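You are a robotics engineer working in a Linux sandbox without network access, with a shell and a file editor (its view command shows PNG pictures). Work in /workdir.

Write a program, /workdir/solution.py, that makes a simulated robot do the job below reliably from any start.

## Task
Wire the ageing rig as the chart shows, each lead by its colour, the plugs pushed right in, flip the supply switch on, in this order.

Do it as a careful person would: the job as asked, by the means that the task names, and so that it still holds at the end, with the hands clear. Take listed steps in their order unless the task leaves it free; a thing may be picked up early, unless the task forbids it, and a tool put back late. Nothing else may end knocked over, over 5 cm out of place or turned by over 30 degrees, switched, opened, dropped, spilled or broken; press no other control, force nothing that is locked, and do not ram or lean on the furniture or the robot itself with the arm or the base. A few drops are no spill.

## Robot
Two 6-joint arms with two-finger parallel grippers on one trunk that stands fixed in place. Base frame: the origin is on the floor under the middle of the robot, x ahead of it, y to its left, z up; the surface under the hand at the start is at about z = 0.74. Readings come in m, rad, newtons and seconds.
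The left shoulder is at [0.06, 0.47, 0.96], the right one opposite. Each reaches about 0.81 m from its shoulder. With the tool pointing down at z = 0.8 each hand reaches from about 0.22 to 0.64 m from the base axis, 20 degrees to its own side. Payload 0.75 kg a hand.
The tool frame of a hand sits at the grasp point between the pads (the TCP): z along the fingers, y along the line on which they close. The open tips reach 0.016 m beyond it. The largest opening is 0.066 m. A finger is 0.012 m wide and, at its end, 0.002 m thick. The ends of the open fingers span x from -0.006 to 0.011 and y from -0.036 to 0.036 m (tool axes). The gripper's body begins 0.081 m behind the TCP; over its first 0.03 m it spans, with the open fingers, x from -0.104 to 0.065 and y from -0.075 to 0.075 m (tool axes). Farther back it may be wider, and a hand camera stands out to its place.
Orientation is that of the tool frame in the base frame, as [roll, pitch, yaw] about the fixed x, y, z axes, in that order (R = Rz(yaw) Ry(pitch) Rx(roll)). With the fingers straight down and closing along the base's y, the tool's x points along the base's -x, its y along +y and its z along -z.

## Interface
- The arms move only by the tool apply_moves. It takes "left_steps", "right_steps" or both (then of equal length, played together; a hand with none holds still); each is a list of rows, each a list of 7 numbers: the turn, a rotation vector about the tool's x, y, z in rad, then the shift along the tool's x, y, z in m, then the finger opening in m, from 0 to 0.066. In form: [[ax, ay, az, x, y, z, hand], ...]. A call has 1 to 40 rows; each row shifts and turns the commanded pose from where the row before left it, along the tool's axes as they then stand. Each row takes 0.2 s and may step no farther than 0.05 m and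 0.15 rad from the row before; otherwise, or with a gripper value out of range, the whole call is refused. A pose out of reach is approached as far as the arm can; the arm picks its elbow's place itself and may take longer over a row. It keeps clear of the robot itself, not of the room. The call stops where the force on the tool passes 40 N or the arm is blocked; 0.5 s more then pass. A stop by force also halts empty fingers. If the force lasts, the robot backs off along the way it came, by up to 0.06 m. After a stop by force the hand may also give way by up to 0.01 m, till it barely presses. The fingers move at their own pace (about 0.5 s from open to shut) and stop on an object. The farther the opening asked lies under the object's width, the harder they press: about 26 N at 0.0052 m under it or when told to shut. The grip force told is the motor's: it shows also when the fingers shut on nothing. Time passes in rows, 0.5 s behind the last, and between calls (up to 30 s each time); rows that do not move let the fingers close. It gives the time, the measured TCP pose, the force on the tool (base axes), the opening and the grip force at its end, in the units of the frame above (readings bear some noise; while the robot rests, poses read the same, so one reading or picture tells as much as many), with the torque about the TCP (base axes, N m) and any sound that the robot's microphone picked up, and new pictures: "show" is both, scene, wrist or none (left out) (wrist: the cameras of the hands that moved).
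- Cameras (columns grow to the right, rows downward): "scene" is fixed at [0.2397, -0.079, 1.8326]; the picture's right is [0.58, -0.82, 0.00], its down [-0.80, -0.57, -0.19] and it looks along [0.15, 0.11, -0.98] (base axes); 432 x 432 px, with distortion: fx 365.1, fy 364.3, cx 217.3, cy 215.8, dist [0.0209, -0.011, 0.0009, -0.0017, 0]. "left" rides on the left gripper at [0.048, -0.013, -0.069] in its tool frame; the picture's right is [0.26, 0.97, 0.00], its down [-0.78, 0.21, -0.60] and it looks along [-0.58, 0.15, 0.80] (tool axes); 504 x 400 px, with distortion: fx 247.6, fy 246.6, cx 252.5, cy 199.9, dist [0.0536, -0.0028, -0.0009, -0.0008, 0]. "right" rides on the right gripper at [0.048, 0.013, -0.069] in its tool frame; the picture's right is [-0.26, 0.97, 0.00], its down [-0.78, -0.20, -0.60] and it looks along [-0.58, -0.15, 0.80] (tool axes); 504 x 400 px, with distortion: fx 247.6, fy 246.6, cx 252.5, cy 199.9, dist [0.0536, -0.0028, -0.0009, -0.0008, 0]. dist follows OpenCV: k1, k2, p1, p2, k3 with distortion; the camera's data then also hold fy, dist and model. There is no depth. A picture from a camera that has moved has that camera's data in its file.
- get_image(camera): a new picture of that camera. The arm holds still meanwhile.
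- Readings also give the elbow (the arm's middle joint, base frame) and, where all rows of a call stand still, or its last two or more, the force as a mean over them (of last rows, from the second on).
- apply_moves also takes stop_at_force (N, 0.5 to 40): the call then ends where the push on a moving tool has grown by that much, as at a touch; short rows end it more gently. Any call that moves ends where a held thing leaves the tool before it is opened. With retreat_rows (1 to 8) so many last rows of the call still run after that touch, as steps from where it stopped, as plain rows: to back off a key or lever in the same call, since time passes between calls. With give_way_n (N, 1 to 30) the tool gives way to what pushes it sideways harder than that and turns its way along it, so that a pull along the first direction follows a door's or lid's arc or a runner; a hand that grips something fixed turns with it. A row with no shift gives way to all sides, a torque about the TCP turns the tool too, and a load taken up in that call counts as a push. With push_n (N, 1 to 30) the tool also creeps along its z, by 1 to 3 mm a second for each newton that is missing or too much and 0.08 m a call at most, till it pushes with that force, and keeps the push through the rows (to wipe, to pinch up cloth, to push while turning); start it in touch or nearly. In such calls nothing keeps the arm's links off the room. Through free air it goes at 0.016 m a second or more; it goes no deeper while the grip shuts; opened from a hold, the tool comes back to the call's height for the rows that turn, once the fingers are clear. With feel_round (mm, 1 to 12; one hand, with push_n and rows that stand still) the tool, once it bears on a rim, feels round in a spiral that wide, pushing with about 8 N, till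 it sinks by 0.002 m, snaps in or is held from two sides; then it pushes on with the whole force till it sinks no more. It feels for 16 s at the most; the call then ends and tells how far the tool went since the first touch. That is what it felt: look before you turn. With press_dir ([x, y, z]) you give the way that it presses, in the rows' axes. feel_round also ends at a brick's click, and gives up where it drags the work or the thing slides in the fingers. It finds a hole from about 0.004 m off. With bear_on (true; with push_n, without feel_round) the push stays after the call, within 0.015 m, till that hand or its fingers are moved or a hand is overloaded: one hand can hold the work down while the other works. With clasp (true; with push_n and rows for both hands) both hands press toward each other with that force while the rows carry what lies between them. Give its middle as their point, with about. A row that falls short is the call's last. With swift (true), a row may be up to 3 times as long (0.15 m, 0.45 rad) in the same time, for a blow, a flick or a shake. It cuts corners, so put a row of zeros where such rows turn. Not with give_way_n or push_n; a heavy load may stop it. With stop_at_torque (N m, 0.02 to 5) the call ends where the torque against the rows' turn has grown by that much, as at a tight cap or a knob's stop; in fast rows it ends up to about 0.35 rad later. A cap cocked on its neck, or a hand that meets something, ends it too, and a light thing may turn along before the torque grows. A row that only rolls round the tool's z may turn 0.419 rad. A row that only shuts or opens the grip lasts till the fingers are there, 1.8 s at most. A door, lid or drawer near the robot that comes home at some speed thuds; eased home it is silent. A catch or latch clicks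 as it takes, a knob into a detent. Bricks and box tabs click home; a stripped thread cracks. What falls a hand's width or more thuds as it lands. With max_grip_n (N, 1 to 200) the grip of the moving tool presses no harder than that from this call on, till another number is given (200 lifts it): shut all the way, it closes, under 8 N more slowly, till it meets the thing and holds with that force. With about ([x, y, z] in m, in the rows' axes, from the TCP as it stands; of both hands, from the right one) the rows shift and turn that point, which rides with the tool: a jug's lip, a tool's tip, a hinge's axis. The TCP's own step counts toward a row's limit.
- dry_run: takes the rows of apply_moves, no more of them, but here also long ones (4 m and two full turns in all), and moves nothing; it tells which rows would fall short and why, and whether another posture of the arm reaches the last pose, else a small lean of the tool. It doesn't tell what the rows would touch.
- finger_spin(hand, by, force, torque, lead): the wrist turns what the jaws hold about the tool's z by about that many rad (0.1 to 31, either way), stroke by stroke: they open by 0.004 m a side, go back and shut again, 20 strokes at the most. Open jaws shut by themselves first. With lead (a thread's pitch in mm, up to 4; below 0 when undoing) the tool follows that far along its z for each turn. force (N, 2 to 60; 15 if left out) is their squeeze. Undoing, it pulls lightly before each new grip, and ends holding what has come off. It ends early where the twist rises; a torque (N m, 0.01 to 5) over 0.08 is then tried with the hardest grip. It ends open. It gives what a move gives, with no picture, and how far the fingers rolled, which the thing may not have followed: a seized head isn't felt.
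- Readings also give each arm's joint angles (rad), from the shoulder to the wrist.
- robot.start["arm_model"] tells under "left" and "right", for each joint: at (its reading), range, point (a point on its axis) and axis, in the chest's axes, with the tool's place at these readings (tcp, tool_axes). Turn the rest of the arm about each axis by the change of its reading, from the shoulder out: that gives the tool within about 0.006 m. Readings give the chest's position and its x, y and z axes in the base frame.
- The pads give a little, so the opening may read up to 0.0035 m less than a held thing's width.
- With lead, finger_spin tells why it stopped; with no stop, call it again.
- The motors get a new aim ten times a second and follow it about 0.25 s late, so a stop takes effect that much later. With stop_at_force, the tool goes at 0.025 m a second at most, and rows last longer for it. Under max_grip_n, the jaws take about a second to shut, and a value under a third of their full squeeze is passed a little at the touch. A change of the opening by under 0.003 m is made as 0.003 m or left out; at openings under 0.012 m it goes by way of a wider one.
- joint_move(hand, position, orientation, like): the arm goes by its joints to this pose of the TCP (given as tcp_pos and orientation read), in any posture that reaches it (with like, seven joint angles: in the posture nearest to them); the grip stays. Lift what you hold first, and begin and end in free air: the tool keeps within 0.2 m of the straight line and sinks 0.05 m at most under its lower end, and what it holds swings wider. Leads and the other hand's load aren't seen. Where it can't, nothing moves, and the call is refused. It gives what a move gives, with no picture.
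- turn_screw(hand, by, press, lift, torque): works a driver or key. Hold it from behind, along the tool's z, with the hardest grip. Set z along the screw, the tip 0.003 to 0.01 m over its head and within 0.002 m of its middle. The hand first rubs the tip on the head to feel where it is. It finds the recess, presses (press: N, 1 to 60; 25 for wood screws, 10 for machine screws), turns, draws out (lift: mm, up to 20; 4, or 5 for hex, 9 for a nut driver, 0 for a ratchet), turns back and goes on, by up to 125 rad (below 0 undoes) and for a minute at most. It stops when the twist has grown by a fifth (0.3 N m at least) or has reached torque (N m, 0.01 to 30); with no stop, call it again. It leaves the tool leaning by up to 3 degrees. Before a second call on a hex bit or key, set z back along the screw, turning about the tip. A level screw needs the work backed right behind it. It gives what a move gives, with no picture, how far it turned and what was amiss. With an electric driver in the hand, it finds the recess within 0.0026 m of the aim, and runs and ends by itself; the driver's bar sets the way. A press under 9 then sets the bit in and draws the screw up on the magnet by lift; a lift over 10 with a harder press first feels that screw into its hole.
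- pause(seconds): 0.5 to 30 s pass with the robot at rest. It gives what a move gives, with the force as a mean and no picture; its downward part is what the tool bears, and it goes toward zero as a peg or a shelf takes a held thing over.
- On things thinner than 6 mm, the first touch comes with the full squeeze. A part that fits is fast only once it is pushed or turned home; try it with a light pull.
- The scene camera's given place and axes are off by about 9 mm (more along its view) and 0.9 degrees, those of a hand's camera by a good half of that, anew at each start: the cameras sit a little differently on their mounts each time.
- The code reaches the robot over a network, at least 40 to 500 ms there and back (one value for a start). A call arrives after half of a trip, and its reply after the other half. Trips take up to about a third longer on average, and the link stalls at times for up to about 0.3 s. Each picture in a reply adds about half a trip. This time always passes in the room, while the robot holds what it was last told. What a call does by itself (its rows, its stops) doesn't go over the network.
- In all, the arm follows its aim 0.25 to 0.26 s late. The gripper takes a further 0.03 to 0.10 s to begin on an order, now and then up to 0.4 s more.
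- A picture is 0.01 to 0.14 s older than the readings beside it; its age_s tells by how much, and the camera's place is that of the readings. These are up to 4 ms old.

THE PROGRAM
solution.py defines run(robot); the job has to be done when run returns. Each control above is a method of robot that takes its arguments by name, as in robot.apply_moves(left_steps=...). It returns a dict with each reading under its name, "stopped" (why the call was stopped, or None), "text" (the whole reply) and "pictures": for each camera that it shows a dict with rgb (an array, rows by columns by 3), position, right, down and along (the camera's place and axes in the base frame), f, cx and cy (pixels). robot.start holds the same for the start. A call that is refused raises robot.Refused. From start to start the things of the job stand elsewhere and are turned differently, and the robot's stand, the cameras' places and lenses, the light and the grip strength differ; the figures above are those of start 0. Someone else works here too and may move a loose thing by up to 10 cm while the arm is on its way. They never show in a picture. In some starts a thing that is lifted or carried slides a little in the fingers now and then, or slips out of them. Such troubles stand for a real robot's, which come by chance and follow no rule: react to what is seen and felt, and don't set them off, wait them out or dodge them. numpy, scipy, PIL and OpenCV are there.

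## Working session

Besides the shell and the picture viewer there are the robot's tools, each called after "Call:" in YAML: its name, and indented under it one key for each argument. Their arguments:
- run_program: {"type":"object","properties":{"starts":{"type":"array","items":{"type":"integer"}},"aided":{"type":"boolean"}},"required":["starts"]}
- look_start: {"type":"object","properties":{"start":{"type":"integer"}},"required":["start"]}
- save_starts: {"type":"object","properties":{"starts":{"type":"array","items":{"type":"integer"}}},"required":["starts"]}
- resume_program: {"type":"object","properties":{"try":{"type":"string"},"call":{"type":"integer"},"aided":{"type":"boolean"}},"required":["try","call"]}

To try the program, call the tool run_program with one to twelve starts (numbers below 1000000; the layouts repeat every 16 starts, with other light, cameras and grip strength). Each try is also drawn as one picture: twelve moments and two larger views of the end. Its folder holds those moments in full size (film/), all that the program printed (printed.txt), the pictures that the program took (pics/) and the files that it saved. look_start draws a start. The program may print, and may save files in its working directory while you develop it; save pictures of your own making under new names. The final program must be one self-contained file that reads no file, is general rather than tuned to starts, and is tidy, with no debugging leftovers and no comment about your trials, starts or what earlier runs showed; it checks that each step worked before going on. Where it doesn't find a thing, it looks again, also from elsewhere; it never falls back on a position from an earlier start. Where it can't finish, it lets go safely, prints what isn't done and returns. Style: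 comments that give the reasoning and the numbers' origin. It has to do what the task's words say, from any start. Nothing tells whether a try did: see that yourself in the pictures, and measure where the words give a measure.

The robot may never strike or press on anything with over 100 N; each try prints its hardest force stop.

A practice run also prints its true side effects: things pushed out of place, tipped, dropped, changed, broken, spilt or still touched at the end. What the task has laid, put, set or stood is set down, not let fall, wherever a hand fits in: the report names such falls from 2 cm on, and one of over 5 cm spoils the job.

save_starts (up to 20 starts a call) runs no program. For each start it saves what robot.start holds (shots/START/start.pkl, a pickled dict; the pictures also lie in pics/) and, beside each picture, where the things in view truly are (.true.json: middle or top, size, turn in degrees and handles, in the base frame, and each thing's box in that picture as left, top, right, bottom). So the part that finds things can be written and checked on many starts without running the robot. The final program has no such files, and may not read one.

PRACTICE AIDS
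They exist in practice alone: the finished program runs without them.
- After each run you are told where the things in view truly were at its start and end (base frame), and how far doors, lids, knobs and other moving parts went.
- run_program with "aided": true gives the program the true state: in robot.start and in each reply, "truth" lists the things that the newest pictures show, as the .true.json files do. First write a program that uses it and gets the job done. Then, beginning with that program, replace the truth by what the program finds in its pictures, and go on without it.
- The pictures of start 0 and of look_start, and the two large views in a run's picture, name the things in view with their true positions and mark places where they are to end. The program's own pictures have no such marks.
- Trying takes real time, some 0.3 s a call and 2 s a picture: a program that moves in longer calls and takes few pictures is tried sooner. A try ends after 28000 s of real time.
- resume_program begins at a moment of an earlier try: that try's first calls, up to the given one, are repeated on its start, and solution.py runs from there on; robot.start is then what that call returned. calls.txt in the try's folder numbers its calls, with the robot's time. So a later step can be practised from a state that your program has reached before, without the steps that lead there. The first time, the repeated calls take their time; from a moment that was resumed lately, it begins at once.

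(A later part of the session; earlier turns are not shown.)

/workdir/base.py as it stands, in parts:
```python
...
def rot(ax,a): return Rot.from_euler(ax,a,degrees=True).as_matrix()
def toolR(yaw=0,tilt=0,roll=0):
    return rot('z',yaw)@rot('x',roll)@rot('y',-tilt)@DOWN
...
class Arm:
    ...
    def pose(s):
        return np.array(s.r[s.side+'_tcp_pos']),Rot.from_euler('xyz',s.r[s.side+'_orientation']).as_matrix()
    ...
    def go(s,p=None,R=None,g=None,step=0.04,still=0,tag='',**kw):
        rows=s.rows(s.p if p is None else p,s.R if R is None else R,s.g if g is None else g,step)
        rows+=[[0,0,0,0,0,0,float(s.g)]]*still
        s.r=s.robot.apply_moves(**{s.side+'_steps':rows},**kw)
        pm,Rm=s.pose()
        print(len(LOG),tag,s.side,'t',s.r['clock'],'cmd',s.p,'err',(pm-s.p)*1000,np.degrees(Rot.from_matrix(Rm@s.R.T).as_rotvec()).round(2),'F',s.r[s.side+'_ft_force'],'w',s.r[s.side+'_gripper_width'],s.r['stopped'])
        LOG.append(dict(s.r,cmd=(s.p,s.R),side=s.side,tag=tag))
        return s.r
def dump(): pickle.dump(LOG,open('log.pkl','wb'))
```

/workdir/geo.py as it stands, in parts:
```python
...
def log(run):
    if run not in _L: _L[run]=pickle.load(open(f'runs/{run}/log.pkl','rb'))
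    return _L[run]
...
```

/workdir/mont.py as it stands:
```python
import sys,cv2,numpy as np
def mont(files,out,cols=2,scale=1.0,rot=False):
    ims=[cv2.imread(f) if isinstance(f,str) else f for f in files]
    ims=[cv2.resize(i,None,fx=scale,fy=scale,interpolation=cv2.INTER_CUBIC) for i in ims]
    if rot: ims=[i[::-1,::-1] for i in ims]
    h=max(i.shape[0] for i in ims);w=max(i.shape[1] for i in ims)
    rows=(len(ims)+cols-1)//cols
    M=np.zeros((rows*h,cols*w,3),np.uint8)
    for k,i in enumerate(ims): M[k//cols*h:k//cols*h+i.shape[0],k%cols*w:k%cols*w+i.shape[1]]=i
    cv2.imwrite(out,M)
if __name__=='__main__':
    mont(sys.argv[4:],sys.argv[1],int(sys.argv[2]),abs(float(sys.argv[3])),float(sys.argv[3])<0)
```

View /workdir/v/a.png

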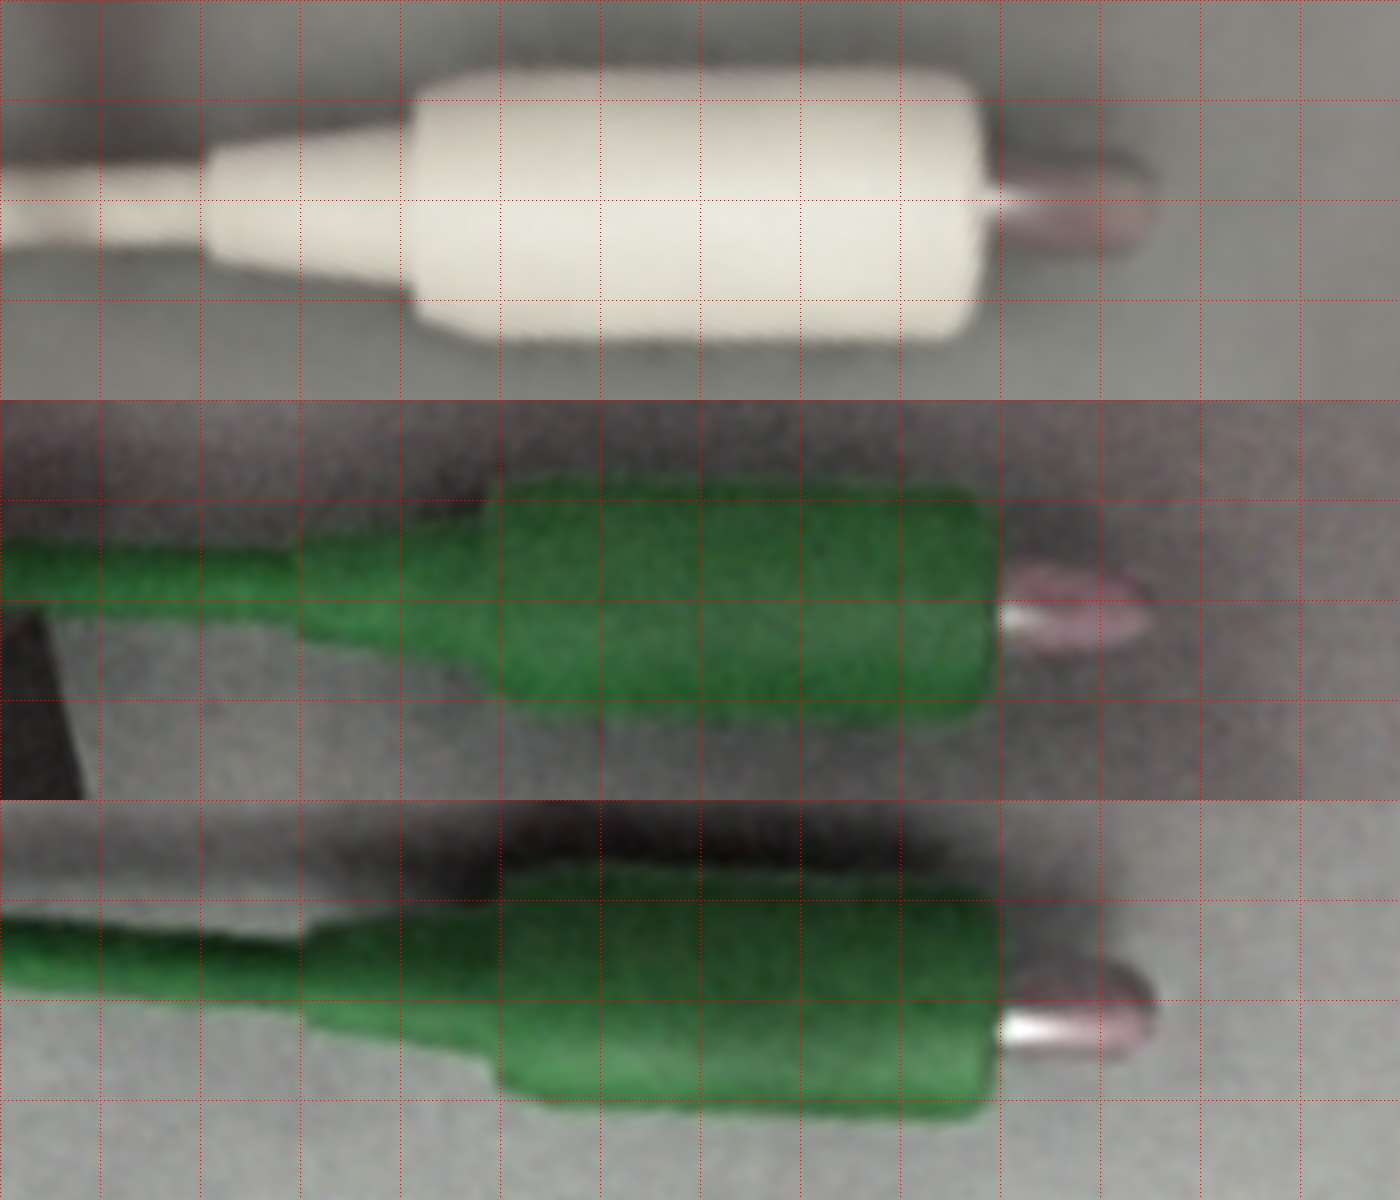

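```bash
cd /workdir; cat >> geo.py <<'E'
class Kin:
    def __init__(s,st,side):
        m=st['arm_model'][side]; s.idx=[0,1,3,4,5,6]
        s.at=np.array(m['at'])[s.idx]; s.pt=np.array(m['point'])[s.idx]+st['chest position']; s.ax=np.array(m['axis'])[s.idx]
        s.ax/=np.linalg.norm(s.ax,axis=1)[:,None]
        s.tcp=np.array(m['tcp'])+st['chest position']; s.R=Rot.from_matrix(np.array(m['tool_axes']).T).as_matrix()
    def fk(s,q):
        R=np.eye(3);t=np.zeros(3);A=[];P=[]
        E=Rot.from_rotvec(s.ax*(q-s.at)[:,None]).as_matrix()
        for j in range(6):
            A.append(R@s.ax[j]);P.append(R@s.pt[j]+t)
            t=t+R@(s.pt[j]-E[j]@s.pt[j]);R=R@E[j]
        p=R@s.tcp+t;A=np.array(A)
        return p,R@s.R,np.vstack([np.cross(A,p-np.array(P)).T,A.T])
E
python3 - <<'E'
from geo import *
st=pickle.load(open('shots/19/start.pkl','rb'))
for run in ['002_start19','003_start19']:
  side='right';K=Kin(st,side);q0=K.at
  for e in log(run):
    if e['side']!=side: continue
    q=np.array(e[side+'_joint angles'])[K.idx];p,R,J=K.fk(q)
    pm=np.array(e[side+'_tcp_pos']);Rm=Rot.from_euler('xyz',e[side+'_orientation']).as_matrix()
    err=np.r_[e['cmd'][0]-pm,Rot.from_matrix(e['cmd'][1]@Rm.T).as_rotvec()]
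    print(((p-pm)*1000).round(1),'dq',((q-q0)*1000).round().astype(int),'lag',(np.linalg.solve(J,err)*1000).round(1));q0=q
E
cat > e3.py <<'E'
def run(robot):
    L,R=Arm(robot,'left'),Arm(robot,'right')
    T=[t for t in robot.start['truth'] if 'plug' in t['name']]
    R.go([0.33,-0.3,0.95],toolR(0,0))
    A=L;name='white plug'
    def plug():
        p=A.pose()[0]
        t=min([t for t in A.r['truth'] if t['name']==name],key=lambda t:np.linalg.norm(t['centre']-p))
        print('     plug',t['centre'],t['yaw']+90,t['tilt']-90,'rel',(t['centre']-p)*1000, [l for l in A.r['text'].split('\n') if 'sound' in l or 'click' in l or 'felt' in l or 'touch' in l]); return np.array(t['centre']),t['yaw']+90
    t=max([t for t in T if t['name']==name],key=lambda t:t['centre'][1])
    c=np.array(t['centre']); yaw=t['yaw']+90; d=rot('z',yaw)[:,0]
    c=c-0.007*d
    A.go(c+[0,0,0.04],toolR(yaw,20),g=0.035,show='wrist',tag='pre')
    A.go(c+[0,0,0.009],tag='down')
    A.go(g=0,still=2,tag='shut')
    A.go(c+[0,0,0.06],tag='lift');plug()
    S=np.array([0.517,0.24,0.773])
    A.go([0.46,0.24,0.79],toolR(0,20),tag='front');c,yaw=plug()
    A.go(R=toolR(-yaw,20))
    for off in ([0,0,0],[0,.002,0],[0,0,.002],[0,-.002,0],[0,0,-.002],[0,.004,0]):
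        print('OFF',off)
        for back in (0.035,0.025,0.018,0.013):
            c,yaw=plug(); A.go(A.p+S+off-[back,0,0]-c,step=0.005)
        c,yaw=plug()
        for k in range(7):
            A.go(A.p+[0.003,0,0],show='wrist' if k==6 else 'none');plug()
            if A.r['left_ft_force'][0]<-27: break
        A.go(A.p-[0.055,0,0],step=0.005);plug()
        if A.r['stopped']: break
    dump()
E
cat base.py e3.py > solution.py
```

```text
[ 0.4 -0.2  0.1] dq [-147 -277  698 -132 -551  -79] lag [ -3.  -22.   19.7  -6.5  -9.8  -4.5]
[-0.1  0.2 -0.7] dq [-323  316  145 -386 -708   77] lag [ -0.    1.6  11.6 -33.2  -5.3  23.8]
[ 0.3 -0.2  0.3] dq [ -52  179 -164   30  -21  -77] lag [ -4.6   0.3  -4.8 -11.4  -0.7  -1. ]
[-0.1  0.3  0.2] dq [ 0  2 -2  2 -2  0] lag [ -2.9  -1.9  -1.3 -17.6  -0.2   7.5]
[-0.1 -0.7 -0.8] dq [305 -29 -61 -61 201 304] lag [  0.6 -15.1  -3.2 -11.5   0.4  11.8]
[-0.2  0.  -0.4] dq [ -68  134 -169   36   -7  -93] lag [ -3.   12.7  -6.7  -9.5 -12.    1. ]
[-0.   0.1 -0.2] dq [ 0  2 -4  2  0 -2] lag [ -2.7  11.   -3.7 -12.9 -11.1   4.5]
[-0.2 -0.  -0.2] dq [162 -54  18 -19  96 145] lag [ -1.5 -16.9   2.   -5.9   3.8   2.4]
[0.1 0.3 0. ] dq [ -73  130 -163   35   -2  -94] lag [-4.1 10.4 -9.7 -3.6 -8.5 -6.6]
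[ 0.1 -0.2 -0.4] dq [ 0  2 -3  0  0  0] lag [-5.1  8.7 -6.1 -2.2 -8.6 -8.1]
[ 0.2 -0.  -0.2] dq [ 241  100 -309   36  274  115] lag [ -4.4  10.8 -16.7   2.4   3.7  -3.4]
[ 0.1 -0.   0.3] dq [ -77  162 -215   35   21  -98] lag [-1.1  9.2 -9.2  0.6 -3.8 -7.4]
[-0.1 -0.6 -0.9] dq [ 0  4 -3  0  2  0] lag [-1.3  7.  -5.9  0.3 -4.9 -7. ]
[-0.3 -0.   0.1] dq [ -239 -1062  1064   301    98  -403] lag [ -4.   -8.4  -3.6   1.8  15.8 -11.5]
[-0.1 -0.2 -0.1] dq [-336 -302  715    1 -421 -331] lag [-2.9 -9.3  6.4 -2.7 -3.9 -5.5]
[-0.4 -0.  -0.2] dq [  -48   487   -99  -396  -238 -1535] lag [ -4.5  10.2  -6.8 -12.6   0.8   0.6]
[-0.4 -0.2 -0.1] dq [ -4  70   0 -25 -71  29] lag [  0.1  10.9   2.4 -15.5  -3.4  15.3]
[-0.2 -0.1  0.1] dq [-167 -103 -115  426  253  925] lag [ -3.6 -17.5   0.4  -8.3  -0.4   8.4]
[-0.3  0.2 -0.3] dq [  -2  -82  450   42 -903  -33] lag [ -3.   -5.9  12.1 -34.4 -11.6  27.3]
[-0.2  0.2 -0.1] dq [  0  35   5  38 -54 -38] lag [ -2.9   6.4   8.1 -69.5  -6.5  60.4]
[0.3 0.5 0.3] dq [  0  14   0   9 -17  -9] lag [ -2.5   7.8   7.5 -77.3  -6.5  68.7]
[-0.6  0.3 -0.9] dq [  0  21   2  12 -14 -12] lag [ -2.6   5.9   5.5 -81.2  -7.6  71.7]
[-0.5  0.4 -0. ] dq [  0  14   0   5 -16  -5] lag [ -2.6   5.7   5.4 -83.4  -7.3  74.1]
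[-0.1 -0.3 -0.1] dq [ -2   9   0  16 -10 -11] lag [ -2.4  13.9   3.1 -93.2 -11.4  78.4]
[-0.1  0.1 -0.2] dq [ 0  1  2  0 -9 12] lag [ -1.4  29.9   0.  -82.6 -18.8  57.5]
[ 0.2 -0.   0.2] dq [  2  -1   0 -38   2  25] lag [ -3.4   3.4   1.6 -79.1   4.3  67.5]
[-0.1  0.4 -0.1] dq [-2  0  0 -5  0  3] lag [ -0.1   4.2   2.  -70.6   3.1  62.1]
[ 0.4 -0.3  0. ] dq [  -2 -145    0  -48  167   47] lag [ -0.9 -15.4  -3.7 -27.9   6.8  18.2]
[ 0.1 -0.2 -0.6] dq [ 168  194 -311 -413  171  861] lag [ -0.8  10.9 -13.6 -10.2   8.2   6.5]
[ 0.2 -0.5 -0.3] dq [ -32   89 -124   36   26  -68] lag [-4.6  4.8 -5.9 -2.5  5.1 -2.7]
```

Call:
run_program:
  starts: [19]
  aided: true

```text
start 19: the program ran to its end; ended at 86 s after 78 calls; force stops 0; side effects: rig white lead a is still touched; picture: runs/004_start19/film.png
truly, at the start (base frame, m): white lead middle [0.291, 0.227, 0.743]; white plug middle [0.406, 0.28, 0.746], turned -81.0 degrees; white plug middle [0.418, 0.202, 0.746], turned -84.0 degrees; red lead middle [0.353, -0.087, 0.743]; red plug middle [0.478, -0.057, 0.746], turned -95.0 degrees; red plug middle [0.472, -0.137, 0.746], turned -95.0 degrees; yellow lead middle [0.317, 0.137, 0.744]; yellow plug middle [0.445, 0.146, 0.746], turned -101.0 degrees; yellow plug middle [0.427, 0.07, 0.746], turned -105.0 degrees; blue lead middle [0.301, -0.03, 0.744]; blue plug middle [0.432, -0.021, 0.746], turned -103.0 degrees; blue plug middle [0.408, -0.098, 0.746], turned -103.0 degrees; green lead middle [0.289, -0.347, 0.743]; green plug middle [0.39, -0.268, 0.746], turned -70.0 degrees; green plug middle [0.417, -0.343, 0.746], turned -70.0 degrees; supply switch middle [0.574, 0.248, 0.818], slid to 0.0 (shut 0.0, open 0.016)
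truly, at the end (base frame, m): white lead middle [0.349, 0.245, 0.743]; white plug middle [0.472, 0.246, 0.767], turned -102.0 degrees; white plug middle [0.449, 0.181, 0.747], turned -96.0 degrees; red lead middle [0.353, -0.087, 0.743]; red plug middle [0.478, -0.057, 0.746], turned -95.0 degrees; red plug middle [0.472, -0.137, 0.746], turned -95.0 degrees; yellow lead middle [0.317, 0.137, 0.743]; yellow plug middle [0.445, 0.146, 0.746], turned -101.0 degrees; yellow plug middle [0.427, 0.07, 0.746], turned -105.0 degrees; blue lead middle [0.301, -0.03, 0.744]; blue plug middle [0.432, -0.021, 0.746], turned -103.0 degrees; blue plug middle [0.408, -0.098, 0.746], turned -103.0 degrees; green lead middle [0.289, -0.347, 0.743]; green plug middle [0.39, -0.268, 0.746], turned -70.0 degrees; green plug middle [0.417, -0.343, 0.746], turned -70.0 degrees; supply switch middle [0.574, 0.248, 0.818], slid to 0.0 (shut 0.0, open 0.016)
truly, parts that move: supply switch slides from 0 (shut) to 16 (open) mm: 0 at the start, 0 to 0 on the way, 0 at the end
765] -11.0 41 rel [ -2.4   6.2 -13. ] []
65  left t 73.2 cmd [0.475 0.237 0.784] err [-0.3 -1.9 -7.4] [0.31 0.71 0.11] F [9.7, -6.4, -4.7] w 0.0114 None
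     plug [0.474, 0.243, 0.764] -11.0 43 rel [ -0.7   7.9 -12.6] []
OFF [0, 0.004, 0]
     plug [0.474, 0.243, 0.764] -11.0 43 rel [ -0.7   7.9 -12.6] []
66  left t 74.4 cmd [0.483 0.238 0.793] err [ -7.2  -1.8 -12.9] [ 0.6   1.25 -0.17] F [0.6, 0.0, -8.1] w 0.0114 None
     plug [0.475, 0.244, 0.768] -11.0 43 rel [ -0.8   7.8 -12.1] []
67  left t 75.7 cmd [0.5   0.238 0.798] err [-2.8 -5.6  0.3] [-0.3   0.04 -0.24] F [-8.5, 6.2, 2.3] w 0.0114 None
     plug [0.496, 0.239, 0.785] -12.0 44 rel [ -1.2   6.6 -13.3] []
68  left t 76.9 cmd [0.503 0.243 0.786] err [-3.  -5.2  0.1] [-0.11  0.4   0.07] F [-8.7, 5.1, 3.4] w 0.0114 None
     plug [0.499, 0.245, 0.773] -11.0 44 rel [ -1.    7.2 -13.1] []
69  left t 77.9 cmd [0.508 0.242 0.786] err [-2.8 -5.9  0.3] [-0.2   0.1  -0.14] F [-9.5, 5.2, 3.1] w 0.0114 None
     plug [0.504, 0.243, 0.774] -11.0 44 rel [ -1.2   6.9 -12.3] []
70  left t 78.7 cmd [0.511 0.242 0.786] err [-2.9 -5.1  0.4] [-0.19 -0.01 -0.2 ] F [-9.4, 5.3, 2.7] w 0.0114 None
     plug [0.507, 0.244, 0.774] -12.0 44 rel [ -1.1   7.1 -12.4] []
71  left t 79.5 cmd [0.514 0.242 0.786] err [-3.3 -5.7  0.5] [-0.19 -0.01 -0.25] F [-9.6, 5.4, 2.1] w 0.0114 None
     plug [0.509, 0.243, 0.774] -12.0 44 rel [ -1.7   6.7 -12.5] []
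72  left t 80.3 cmd [0.517 0.242 0.786] err [-3.4 -5.9 -0.1] [-0.3  -0.02 -0.29] F [-9.7, 5.7, 2.7] w 0.0114 None
     plug [0.512, 0.243, 0.773] -12.0 44 rel [ -1.6   6.9 -12.9] []
73  left t 81.0 cmd [0.52  0.242 0.786] err [-5.4 -6.5 -1. ] [-0.21  0.28 -0.14] F [-12.0, 6.4, 3.9] w 0.0114 None
     plug [0.513, 0.242, 0.772] -11.0 44 rel [ -1.6   6.5 -13. ] []
74  left t 81.8 cmd [0.523 0.242 0.786] err [-8.5 -7.1 -1.8] [-0.01  0.69 -0.29] F [-15.1, 7.5, 5.0] w 0.0114 None
     plug [0.513, 0.241, 0.771] -12.0 43 rel [ -1.5   6.1 -13.2] []
75  left t 82.6 cmd [0.526 0.242 0.786] err [-10.3  -7.8  -3.8] [ 0.23  1.11 -0.31] F [-18.2, 8.5, 4.3] w 0.0114 None
     plug [0.513, 0.241, 0.77] -12.0 45 rel [ -2.7   6.8 -12.2] []
76  left t 83.4 cmd [0.529 0.242 0.786] err [-12.3  -8.   -4.9] [ 0.37  1.46 -0.37] F [-20.5, 9.3, 3.5] w 0.0114 None
     plug [0.514, 0.24, 0.769] -13.0 49 rel [ -2.7   6.  -12.1] []
77  left t 86.2 cmd [0.474 0.242 0.786] err [-0.9 -3.3 -6.4] [0.36 0.72 0.13] F [9.5, -5.9, -5.7] w 0.0114 None
     plug [0.472, 0.246, 0.767] -12.0 50 rel [ -1.1   7.3 -12.6] []
```

```bash
cd /workdir; python3 - <<'E'
import re
L=open('runs/004_start19/printed.txt').read().split('\n')
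out=''
for l in L:
    m=re.search(r'cmd \[(\S+).*F (\[.*?\]) w (\S+) (.*)',l)
    if m: out+='\n'+' '.join(m.groups()).replace('None','')
    else: out+=re.sub(r'\s+',' ',l).replace('[]','').replace('plug','')
print(out)
E
```

```text
0 right t 1.6 cmd [ 0.33 -0.3 0.95] err [ 0.2 1.8 -1.2] [-0.09 0.4 -0.21] F [8.0, 4.9, 0.5] w 0.066 None
0.3991 [1.2, -2.6, 4.7] 0.035 
0.3991 [1.0, -0.9, 3.1] 0.035 
0.3991 [-3.1, 3.1, 4.6] 0.0114 
0.3991 [5.5, -3.8, -7.6] 0.0114   [0.401, 0.286, 0.788] 4.0 -1 rel [ 2.8 8.3 -13.5] 
0.46 [-6.6, 5.0, 1.1] 0.0114   [0.459, 0.247, 0.779] -4.0 -1 rel [ 2.6 7.3 -13.6] 
0.46 [-7.2, 5.6, 2.8] 0.0114 OFF [0, 0, 0]  [0.46, 0.248, 0.779] 0.0 -1 rel [ 2.3 8. -12.8] 
0.482 [-8.0, 6.0, 2.1] 0.0114   [0.481, 0.238, 0.772] -1.0 -1 rel [ 2.1 7.4 -13.5] 
0.493 [-8.9, 5.4, 2.2] 0.0114   [0.493, 0.239, 0.772] -1.0 -1 rel [ 2.3 6.8 -14. ] 
0.499 [-9.2, 6.3, 2.2] 0.0114   [0.499, 0.24, 0.773] -1.0 -1 rel [ 2.3 6.9 -13.8] 
0.504 [-8.2, 6.1, 2.4] 0.0114   [0.503, 0.24, 0.773] -1.0 -1 rel [ 1.7 6.7 -13.6] 
0.507 [-9.0, 5.5, 3.0] 0.0114   [0.506, 0.241, 0.773] -1.0 -1 rel [ 1.6 7.2 -13.7] 
0.51 [-11.7, 7.0, 3.8] 0.0114   [0.507, 0.24, 0.773] 0.0 -1 rel [ 1.3 6.9 -13.3] 
0.513 [-14.1, 7.2, 2.9] 0.0114   [0.507, 0.239, 0.771] -1.0 -1 rel [ 1.2 6.8 -13.4] 
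0.516 [-18.2, 8.3, 5.0] 0.0114   [0.508, 0.238, 0.769] 0.0 -2 rel [ 1.7 6.6 -13.6] 
0.519 [-22.1, 9.6, 6.0] 0.0114   [0.508, 0.237, 0.767] 0.0 -2 rel [ 1.5 7. -13.7] 
0.522 [-25.7, 10.4, 7.6] 0.0114   [0.508, 0.236, 0.766] 0.0 -2 rel [ 1.4 6.9 -13.3] 
0.525 [-27.7, 10.6, 7.8] 0.0114   [0.508, 0.235, 0.765] 0.0 -3 rel [ 1. 6.3 -13.5] 
0.47 [10.0, -6.5, -5.3] 0.0114   [0.47, 0.243, 0.764] 0.0 -1 rel [ 1.9 7.8 -13. ] OFF [0, 0.002, 0]  [0.47, 0.243, 0.764] 0.0 -1 rel [ 1.9 7.8 -13. ] 
0.482 [-0.8, 0.7, -5.6] 0.0114   [0.478, 0.243, 0.771] 0.0 -1 rel [ 1.9 7.9 -13.6] 
0.496 [-9.1, 5.9, 1.9] 0.0114   [0.495, 0.238, 0.784] 0.0 0 rel [ 1.7 7. -13.5] 
0.5 [-7.5, 4.7, 3.8] 0.0114   [0.498, 0.243, 0.773] 0.0 -1 rel [ 1.4 7.1 -13.6] 
0.506 [-9.8, 5.6, 2.3] 0.0114   [0.506, 0.241, 0.773] 0.0 0 rel [ 2.1 6.6 -13.9] 
0.509 [-11.4, 6.2, 4.3] 0.0114   [0.507, 0.241, 0.773] 0.0 0 rel [ 1.3 7. -13.9] 
0.512 [-13.8, 7.3, 3.4] 0.0114   [0.507, 0.24, 0.771] 0.0 -1 rel [ 1. 7. -13.4] 
0.515 [-17.0, 7.4, 4.2] 0.0114   [0.507, 0.239, 0.77] 0.0 -1 rel [ 0.8 6.6 -13.2] 
0.518 [-21.2, 9.3, 6.4] 0.0114   [0.508, 0.238, 0.768] 0.0 -2 rel [ 1.5 7.1 -13.5] 
0.521 [-22.6, 10.3, 5.7] 0.0114   [0.508, 0.237, 0.767] 0.0 -2 rel [ 1.5 6.9 -13.3] 
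0.524 [-27.4, 11.6, 8.8] 0.0114   [0.508, 0.236, 0.765] 0.0 -2 rel [ 1. 6.9 -13.8] 
0.469 [8.9, -5.6, -6.6] 0.0114   [0.469, 0.243, 0.763] 0.0 -1 rel [ 1.8 8.4 -13.6] OFF [0, 0, 0.002]  [0.469, 0.243, 0.763] 0.0 -1 rel [ 1.8 8.4 -13.6] 
0.482 [-1.5, 2.3, -5.1] 0.0114   [0.479, 0.239, 0.774] 0.0 -1 rel [ 2.3 7.4 -14. ] 
0.495 [-9.4, 6.1, 2.4] 0.0114   [0.494, 0.238, 0.786] 0.0 0 rel [ 1.6 7.3 -13.5] 
0.5 [-7.7, 3.8, 3.5] 0.0114   [0.498, 0.24, 0.774] 0.0 0 rel [ 2.1 6.6 -13.9] 
0.506 [-9.1, 5.9, 2.6] 0.0114   [0.505, 0.239, 0.776] 0.0 0 rel [ 1.5 6.9 -13.8] 
0.509 [-11.2, 5.3, 4.9] 0.0116   [0.508, 0.24, 0.775] 0.0 2 rel [ 1.6 6.9 -13.5] 
0.512 [-13.8, 7.7, 5.4] 0.0114   [0.509, 0.24, 0.775] 0.0 1 rel [ 1.6 7.1 -13.9] 
0.515 [-17.5, 7.9, 7.0] 0.0114   [0.51, 0.24, 0.775] 0.0 1 rel [ 1.4 7.1 -13.7] 
0.518 [-20.6, 11.1, 7.3] 0.0116   [0.51, 0.24, 0.774] -1.0 4 rel [ 0.8 7. -13.3] 
0.521 [-23.7, 10.4, 8.1] 0.0116   [0.51, 0.24, 0.772] -2.0 10 rel [ -0.1 6.7 -13.1] 
0.524 [-23.7, 11.9, 6.7] 0.0114   [0.51, 0.24, 0.771] -3.0 13 rel [ -0.6 6.6 -12.8] 
0.527 [-26.5, 12.4, 5.7] 0.0116   [0.511, 0.24, 0.768] -5.0 21 rel [ -1. 6.5 -12.8] 
0.472 [10.8, -7.0, -6.8] 0.0114   [0.471, 0.243, 0.767] -7.0 25 rel [ -0.1 8.2 -13. ] OFF [0, -0.002, 0]  [0.471, 0.243, 0.767] -7.0 25 rel [ -0.1 8.2 -13. ] 
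0.483 [-4.4, 3.6, -3.0] 0.0114   [0.478, 0.237, 0.776] -7.0 26 rel [ -0.5 7.8 -12.6] 
0.497 [-9.6, 6.4, 1.9] 0.0114   [0.494, 0.236, 0.78] -8.0 26 rel [ -0.6 7.2 -12.4] 
0.502 [-8.3, 5.0, 4.9] 0.0114   [0.499, 0.239, 0.773] -7.0 26 rel [ 0.1 7.6 -12.4] 
0.507 [-9.1, 6.5, 3.3] 0.0114   [0.504, 0.236, 0.772] -8.0 26 rel [ -0.2 7. -13.2] 
0.51 [-10.1, 6.0, 2.5] 0.0114   [0.507, 0.236, 0.773] -8.0 26 rel [ -0.1 7.1 -12.6] 
0.513 [-10.1, 6.0, 4.1] 0.0114   [0.509, 0.236, 0.773] -8.0 26 rel [ -0.5 7.3 -12.2] 
0.516 [-14.0, 6.7, 3.5] 0.0114   [0.509, 0.235, 0.771] -8.0 26 rel [ -0.8 7.4 -12.8] 
0.519 [-16.6, 7.2, 4.6] 0.0114   [0.509, 0.234, 0.77] -8.0 25 rel [ -1.4 6.8 -12.7] 
0.522 [-20.2, 9.2, 5.2] 0.0114   [0.51, 0.233, 0.768] -8.0 26 rel [ -0.6 6.8 -12.9] 
0.525 [-22.4, 9.8, 6.0] 0.0114   [0.51, 0.232, 0.767] -8.0 28 rel [ -1.1 6.5 -12.7] 
0.528 [-23.8, 10.2, 4.5] 0.0114   [0.51, 0.232, 0.766] -9.0 31 rel [ -1.9 6.6 -12.3] 
0.473 [9.8, -6.5, -6.0] 0.0114   [0.471, 0.238, 0.764] -9.0 33 rel [ -0.2 7.4 -13. ] OFF [0, 0, -0.002]  [0.471, 0.238, 0.764] -9.0 33 rel [ -0.2 7.4 -13. ] 
0.484 [-1.7, 0.7, -6.1] 0.0114   [0.478, 0.24, 0.77] -9.0 33 rel [ -0.2 7.4 -12. ] 
0.498 [-8.8, 5.6, 2.0] 0.0114   [0.494, 0.238, 0.781] -9.0 34 rel [ -0.4 6.9 -13.2] 
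0.503 [-7.4, 5.3, 3.4] 0.0114   [0.498, 0.24, 0.77] -9.0 34 rel [ -1. 6.9 -13.1] 
0.509 [-9.1, 5.7, 3.0] 0.0114   [0.506, 0.239, 0.772] -9.0 34 rel [ -0.6 6.9 -13. ] 
0.512 [-9.7, 6.0, 1.1] 0.0114   [0.509, 0.239, 0.772] -9.0 34 rel [ -0.8 6.9 -13.1] 
0.515 [-11.2, 6.1, 3.6] 0.0114   [0.511, 0.239, 0.772] -10.0 34 rel [ -0.6 6.6 -12.8] 
0.518 [-14.2, 6.8, 5.2] 0.0114   [0.511, 0.239, 0.771] -9.0 33 rel [ -0.9 7.3 -12.5] 
0.521 [-17.5, 8.6, 4.8] 0.0114   [0.511, 0.238, 0.77] -9.0 33 rel [ -0.9 7.1 -12.2] 
0.524 [-19.7, 9.3, 4.9] 0.0114   [0.511, 0.237, 0.768] -10.0 35 rel [ -1.5 7.1 -12.2] 
0.527 [-22.2, 10.0, 4.2] 0.0114   [0.511, 0.236, 0.767] -10.0 38 rel [ -2.1 6.4 -12.2] 
0.53 [-22.4, 10.2, 3.8] 0.0114   [0.512, 0.236, 0.765] -11.0 41 rel [ -2.4 6.2 -13. ] 
0.475 [9.7, -6.4, -4.7] 0.0114   [0.474, 0.243, 0.764] -11.0 43 rel [ -0.7 7.9 -12.6] OFF [0, 0.004, 0]  [0.474, 0.243, 0.764] -11.0 43 rel [ -0.7 7.9 -12.6] 
0.483 [0.6, 0.0, -8.1] 0.0114   [0.475, 0.244, 0.768] -11.0 43 rel [ -0.8 7.8 -12.1] 
0.5 [-8.5, 6.2, 2.3] 0.0114   [0.496, 0.239, 0.785] -12.0 44 rel [ -1.2 6.6 -13.3] 
0.503 [-8.7, 5.1, 3.4] 0.0114   [0.499, 0.245, 0.773] -11.0 44 rel [ -1. 7.2 -13.1] 
0.508 [-9.5, 5.2, 3.1] 0.0114   [0.504, 0.243, 0.774] -11.0 44 rel [ -1.2 6.9 -12.3] 
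0.511 [-9.4, 5.3, 2.7] 0.0114   [0.507, 0.244, 0.774] -12.0 44 rel [ -1.1 7.1 -12.4] 
0.514 [-9.6, 5.4, 2.1] 0.0114   [0.509, 0.243, 0.774] -12.0 44 rel [ -1.7 6.7 -12.5] 
0.517 [-9.7, 5.7, 2.7] 0.0114   [0.512, 0.243, 0.773] -12.0 44 rel [ -1.6 6.9 -12.9] 
0.52 [-12.0, 6.4, 3.9] 0.0114   [0.513, 0.242, 0.772] -11.0 44 rel [ -1.6 6.5 -13. ] 
0.523 [-15.1, 7.5, 5.0] 0.0114   [0.513, 0.241, 0.771] -12.0 43 rel [ -1.5 6.1 -13.2] 
0.526 [-18.2, 8.5, 4.3] 0.0114   [0.513, 0.241, 0.77] -12.0 45 rel [ -2.7 6.8 -12.2] 
0.529 [-20.5, 9.3, 3.5] 0.0114   [0.514, 0.24, 0.769] -13.0 49 rel [ -2.7 6. -12.1] 
0.474 [9.5, -5.9, -5.7] 0.0114   [0.472, 0.246, 0.767] -12.0 50 rel [ -1.1 7.3 -12.6] 
```

```bash
cd /workdir; python3 - <<'E'
from geo import *
st=pickle.load(open('shots/19/start.pkl','rb'))
img=np.full((700,1500,3),255,np.uint8)
for si,side in enumerate(['left','right']):
  K=Kin(st,side);X=[];Y=[]
  for run in ['002_start19','003_start19','004_start19']:
   for i,e in enumerate(log(run)):
    if e['side']!=side: continue
    q=np.array(e[side+'_joint angles'])[K.idx];p,R,J=K.fk(q)
    pm=np.array(e[side+'_tcp_pos']);Rm=Rot.from_euler('xyz',e[side+'_orientation']).as_matrix()
    err=np.r_[e['cmd'][0]-pm,Rot.from_matrix(e['cmd'][1]@Rm.T).as_rotvec()]
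    if abs(q[4])<0.5 or q[2]<0.4: continue
    X.append(np.linalg.solve(J,err));Y.append(-J.T@np.r_[e[side+'_ft_force'],e[side+'_ft_torque']])
    if run[2]=='4' and 6<i<22: print(q,(X[-1]*1000).round(1),Y[-1].round(2))
  X=np.array(X);Y=np.array(Y)
  for j in range(6):
    a=np.polyfit(X[:,j],Y[:,j],1);print(side,j,a,np.std(Y[:,j]-np.polyval(a,X[:,j])),np.std(Y[:,j]))
E
```

```text
[ 0.606  0.565  1.773 -0.405  0.562  0.99 ] [ -5.2   8.8 -10.4  -1.7   3.6  -1.7] [ 0.46 -0.46 -3.11 -0.11 -1.49  0.07]
[ 0.588  0.585  1.733 -0.386  0.576  0.951] [-4.6  5.8 -6.9 -2.8  3.5  0.8] [ 0.1  -0.45 -3.18 -0.2  -1.51  0.04]
[ 0.578  0.593  1.71  -0.374  0.585  0.932] [-4.6  5.4 -7.  -2.9  4.2 -1.1] [ 0.44 -0.56 -3.44 -0.11 -1.7   0.07]
[ 0.572  0.604  1.691 -0.367  0.592  0.916] [-5.   5.8 -8.7 -1.   4.6 -3.4] [ 0.62 -0.29 -2.99 -0.05 -1.54  0.06]
[ 0.567  0.609  1.679 -0.361  0.599  0.908] [-3.4  6.  -8.2 -4.8  3.   1.5] [ 0.19 -0.05 -2.95 -0.12 -1.54  0.07]
[ 0.567  0.614  1.67  -0.356  0.604  0.902] [ -6.5   7.6 -12.8  -3.6   4.4  -3.1] [ 0.22 -0.21 -3.92 -0.21 -2.09  0.07]
[ 0.567  0.623  1.66  -0.347  0.613  0.894] [-10.1   5.7 -14.9 -10.6   0.1   2.3] [-0.18 -1.07 -5.01 -0.45 -2.51 -0.01]
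[ 0.569  0.632  1.649 -0.342  0.621  0.887] [-14.7   3.6 -17.3  -9.3  -3.1  -4.1] [-0.74 -0.8  -6.02 -0.61 -3.16  0.05]
[ 0.569  0.641  1.639 -0.335  0.63   0.881] [-20.1   0.6 -17.9 -11.1  -8.3  -7.5] [-1.06 -1.07 -7.31 -0.78 -3.88  0.02]
[ 0.571  0.648  1.627 -0.328  0.641  0.876] [-24.3  -0.1 -20.8 -14.3 -12.4  -8.7] [-1.59 -0.94 -8.21 -0.97 -4.46  0.03]
[ 0.571  0.653  1.62  -0.323  0.648  0.869] [-27.3   1.4 -26.1 -16.5 -13.8  -8.6] [-1.92 -1.23 -8.89 -1.18 -4.82 -0.04]
[ 0.613  0.564  1.808 -0.417  0.552  1.014] [ -0.7 -22.6   7.3  -7.5  -1.6   3.7] [-0.15 -0.55  3.21  0.16  1.72 -0.08]
[ 0.602  0.564  1.777 -0.389  0.581  0.969] [ -3.8 -16.9  -9.6  -2.1   6.5  -0.4] [-0.03 -2.52 -1.57 -0.08 -0.07  0.06]
[ 0.586  0.565  1.716 -0.365  0.607  0.929] [-4.9  5.8 -9.  -3.4  6.7 -0.4] [ 0.29 -0.54 -3.34 -0.19 -1.65  0.03]
[ 0.572  0.593  1.709 -0.367  0.593  0.925] [-4.4  5.4 -5.8 -8.6 -4.8 -0.6] [ 0.48  0.08 -2.65 -0.27 -1.78 -0.12]
left 0 [53.7422  0.4393] 0.3865468386575994 0.585907275900224
left 1 [39.6425 -0.6005] 0.7058132062660224 0.7932949476138247
left 2 [310.4325  -1.6288] 1.4600188988045393 3.025631525407996
left 3 [46.9442  0.0067] 0.19605716465930123 0.3010662810527638
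left 4 [121.2034  -1.3717] 1.4402385744718311 1.678599583107239
left 5 [-0.7437  0.0242] 0.053665618431622805 0.05381434980146889
right 0 [-7.6571  0.2486] 0.47524562680429394 0.475405249022929
right 1 [26.5372 -0.4392] 0.7772013644264736 0.8446526391910877
right 2 [248.4139  -0.143 ] 1.6207757873118966 2.5933888181327953
right 3 [-1.5608 -0.0978] 0.1178608951942831 0.11817346237453477
right 4 [97.4236 -0.1161] 1.6259739153054988 1.7550552492479687
right 5 [0.0709 0.0128] 0.04313457939443118 0.04313783403549718
```

```bash
cd /workdir; python3 - <<'E'
from geo import *
for run,s,side,segs in (('004_start19',19,'left',[(11,17),(22,28),(33,40),(47,52),(58,64)]),('003_start19',19,'left',[(8,11)]),('003_start19',19,'right',[(23,26)]),('003_start1',1,'left',[(8,11)]),('003_start1',1,'right',[(23,25)])):
  st=pickle.load(open(f'shots/{s}/start.pkl','rb'));K=Kin(st,side)
  def g(i):
    e=log(run)[i]
    q=np.array(e[side+'_joint angles'])[K.idx];p,R,J=K.fk(q)
    pm=np.array(e[side+'_tcp_pos']);Rm=Rot.from_euler('xyz',e[side+'_orientation']).as_matrix()
    qc=q.copy()
    for it in range(5):
        p2,R2,J2=K.fk(qc); qc=qc+np.linalg.solve(J2,np.r_[e['cmd'][0]-pm-(p2-p),Rot.from_matrix(e['cmd'][1]@Rm.T@R@R2.T).as_rotvec()])
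    W=np.r_[e[side+'_ft_force'],e[side+'_ft_torque']]
    return np.array([qc-q,-J.T@W,W,q])
  for a,b in segs:
    d=g(b)-g(a);print('lag',(d[0]*1000).round(1),'tau',d[1].round(2),'K',(d[1]/d[0]).round(),'W',d[2].round(2),'dq',(d[3]*1000).round())
E
```

```text
lag [-23.6  -3.5 -19.3 -10.5 -16.8 -10.6] tau [-2.12 -1.18 -5.94 -1.06 -3.28 -0.11] K [ 90. 340. 307. 101. 195.  10.] W [-18.7    5.1    4.8    0.11   0.13   0.16] dq [  4.  44. -59.  38.  49. -39.]
lag [-23.5  -5.1 -15.2 -11.8 -20.6 -11.9] tau [-1.54 -0.2  -5.26 -0.79 -3.17 -0.03] K [ 65.  40. 347.  67. 154.   2.] W [-17.6    6.     6.5    0.11   0.12   0.07] dq [  4.  44. -63.  36.  51. -36.]
lag [ -9.8  -5.2 -18.1 -10.6 -20.5 -13.7] tau [-1.   -1.83 -6.12 -0.83 -3.32 -0.11] K [102. 350. 338.  78. 162.   8.] W [-17.4    6.5    3.1    0.06   0.05   0.14] dq [-13.  50. -72.  41.  57. -42.]
lag [-17.7  -3.5 -14.1 -10.1 -18.8  -6.3] tau [-1.37 -2.4  -5.17 -0.84 -2.51 -0.08] K [ 78. 685. 368.  83. 133.  13.] W [-13.7    4.2    0.4    0.     0.04   0.09] dq [  0.  37. -52.  31.  45. -35.]
lag [-16.9  -0.9 -20.3  -7.7 -15.6  -3.4] tau [-1.06 -1.04 -4.16 -0.61 -2.23 -0.07] K [  63. 1198.  205.   79.  144.   20.] W [-12.7    4.2    2.7    0.01  -0.04   0.08] dq [ -4.  40. -56.  37.  45. -46.]
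lag [ -7.   28.6  -5.9  -9.1 -17.7  27.5] tau [-0.84  8.37 -1.53 -0.12 -1.81  0.21] K [120. 293. 261.  14. 103.   8.] W [-16.     7.3   30.5   -0.21   0.46  -0.28] dq [  7.  18.   2. -65. -14.  50.]
lag [  1.3  24.2  -5.9 -15.7 -11.1   0.3] tau [ 1.42  6.63 -2.84 -0.12 -1.6  -0.27] K [1113.  274.  483.    7.  144. -976.] W [-16.2   -8.6   27.9   -0.56   0.15  -0.46] dq [ -2.  24.   2.  21. -35.  -4.]
lag [ -3.   24.8  -4.6  -1.3 -16.1  -9.4] tau [-0.03  7.05 -2.49 -0.11 -2.4  -0.09] K [ 10. 284. 547.  82. 149.  10.] W [-16.9    7.6   26.5    0.65   0.28   0.31] dq [  3.  18.   2. -56. -21.  66.]
lag [ -2.5  12.9  -3.2 -24.7 -11.2  12.8] tau [-0.45  3.24 -2.67 -0.17 -1.45 -0.1 ] K [180. 251. 843.   7. 130.  -8.] W [-12.3   -1.4   16.5   -0.43   0.26  -0.25] dq [   2.   20.    2. -110.  -18.  121.]
```

```bash
cd /workdir; sed -n '/^class Kin/,$p' geo.py > kin_.py; cat > e4.py <<'E'
KP=np.array([80,290,330,80,160,10.])
def run(robot):
    L,R=Arm(robot,'left'),Arm(robot,'right')
    T=[t for t in robot.start['truth'] if 'plug' in t['name']]
    A=L;name='white plug';K=Kin(robot.start,'left')
    rels=[]
    def plug(note=False):
        p=A.pose()[0]
        t=min([t for t in A.r['truth'] if t['name']==name],key=lambda t:np.linalg.norm(t['centre']-p))
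        if note: rels.append(t['centre']-p)
        c=p+np.mean(rels,0) if rels else np.array(t['centre'])
        print('     plug',t['centre'],t['yaw']+90,t['tilt']-90,'est',((c-S)*1000).round(1), [l for l in A.r['text'].split('\n') if not l.startswith(('left','right','chest','clock'))]); return c,t['yaw']+90
    t=max([t for t in T if t['name']==name],key=lambda t:t['centre'][1])
    c=np.array(t['centre']); yaw=t['yaw']+90; d=rot('z',yaw)[:,0]
    var={9:0,-12:1,8:2,-6:3}[round(yaw)]
    c=c-0.005*d
    S=np.array([0.5153,0.24,0.775])
    t0=time.time()
    A.go(c+[0,0,0.04],toolR(yaw,25),g=0.035,show='wrist',tag='pre')
    A.go(c+[0,0,0.007],tag='down')
    A.go(g=0,tag='shut')
    A.go(c+[0,0,0.05],tag='lift')
    A.go([0.46,0.24,0.79],toolR(0,25),tag='front');c,yaw=plug()
    A.go(A.p+[0.005,0,0],R=toolR(-yaw,25))
    offs=[[[0,0,0],[0,.001,0],[0,0.002,0]],[[0,0,.001],[0,0,-.001],[0,0,0.002]],[[0,0,0],[0,0.002,0.002]],[[0,-0.002,0],[0,0,0.003]]][var]
    for off in offs:
        print('OFF',off)
        A.go(A.p+[0.012,0,0]);
        for back in (0.026,0.018,0.011):
            c,yaw=plug(True); A.go(A.p+S+off-[back,0,0]-c,step=0.005)
        c,yaw=plug(True)
        if var<2:
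            A.go(A.p+[S[0]-0.007-c[0],0,0],step=0.004);plug()
            A.go(A.p+[0.004,0,0],step=0.004);plug()
            J=K.fk(np.array(A.r['left_joint angles'])[K.idx])[2]
            u=J@((J.T@np.array([1,0,0,0,-0.01,0]))/KP)
            p0,R0=A.p,A.R
            for F in (4,8,12,16,20,0,-6,-12,-16):
                A.go(p0+u[:3]*F,Rot.from_rotvec(u[3:]*F).as_matrix()@R0,step=0.008,show='wrist' if F==0 else 'none');c,_=plug()
                if F<0 and c[0]<0.507: break
        else:
            p0,R0=A.p+[0.008,0,0],A.R
            A.go(still=2,push_n=16,feel_round=4,press_dir=[float(v) for v in A.R.T@[1,0,0]]);plug()
            print(A.r['text'].replace('\n','|'))
            A.go();plug()
            A.p,A.R=A.pose()
        A.go(p0-[0.045,0,0],R0,step=0.02);plug()
        if A.r['stopped']: break
    print(time.time()-t0)
    dump()
E
cat base.py kin_.py e4.py > solution.py
cat > pp.py <<'E'
import re,sys
for f in sys.argv[1:]:
  out='=='+f
  for l in open(f+'/printed.txt').read().split('\n'):
    m=re.search(r' t (\S+) cmd \[(\S+).*F (\[.*?\]) w \S+ (.*)',l)
    if m: out+='\n'+' '.join(m.groups()).replace('None','')
    else: out+=re.sub(r'\s+',' ',l).replace('[]','').replace('plug','')
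  print(out.replace(',',''))
E
```

```text
(no output)
```

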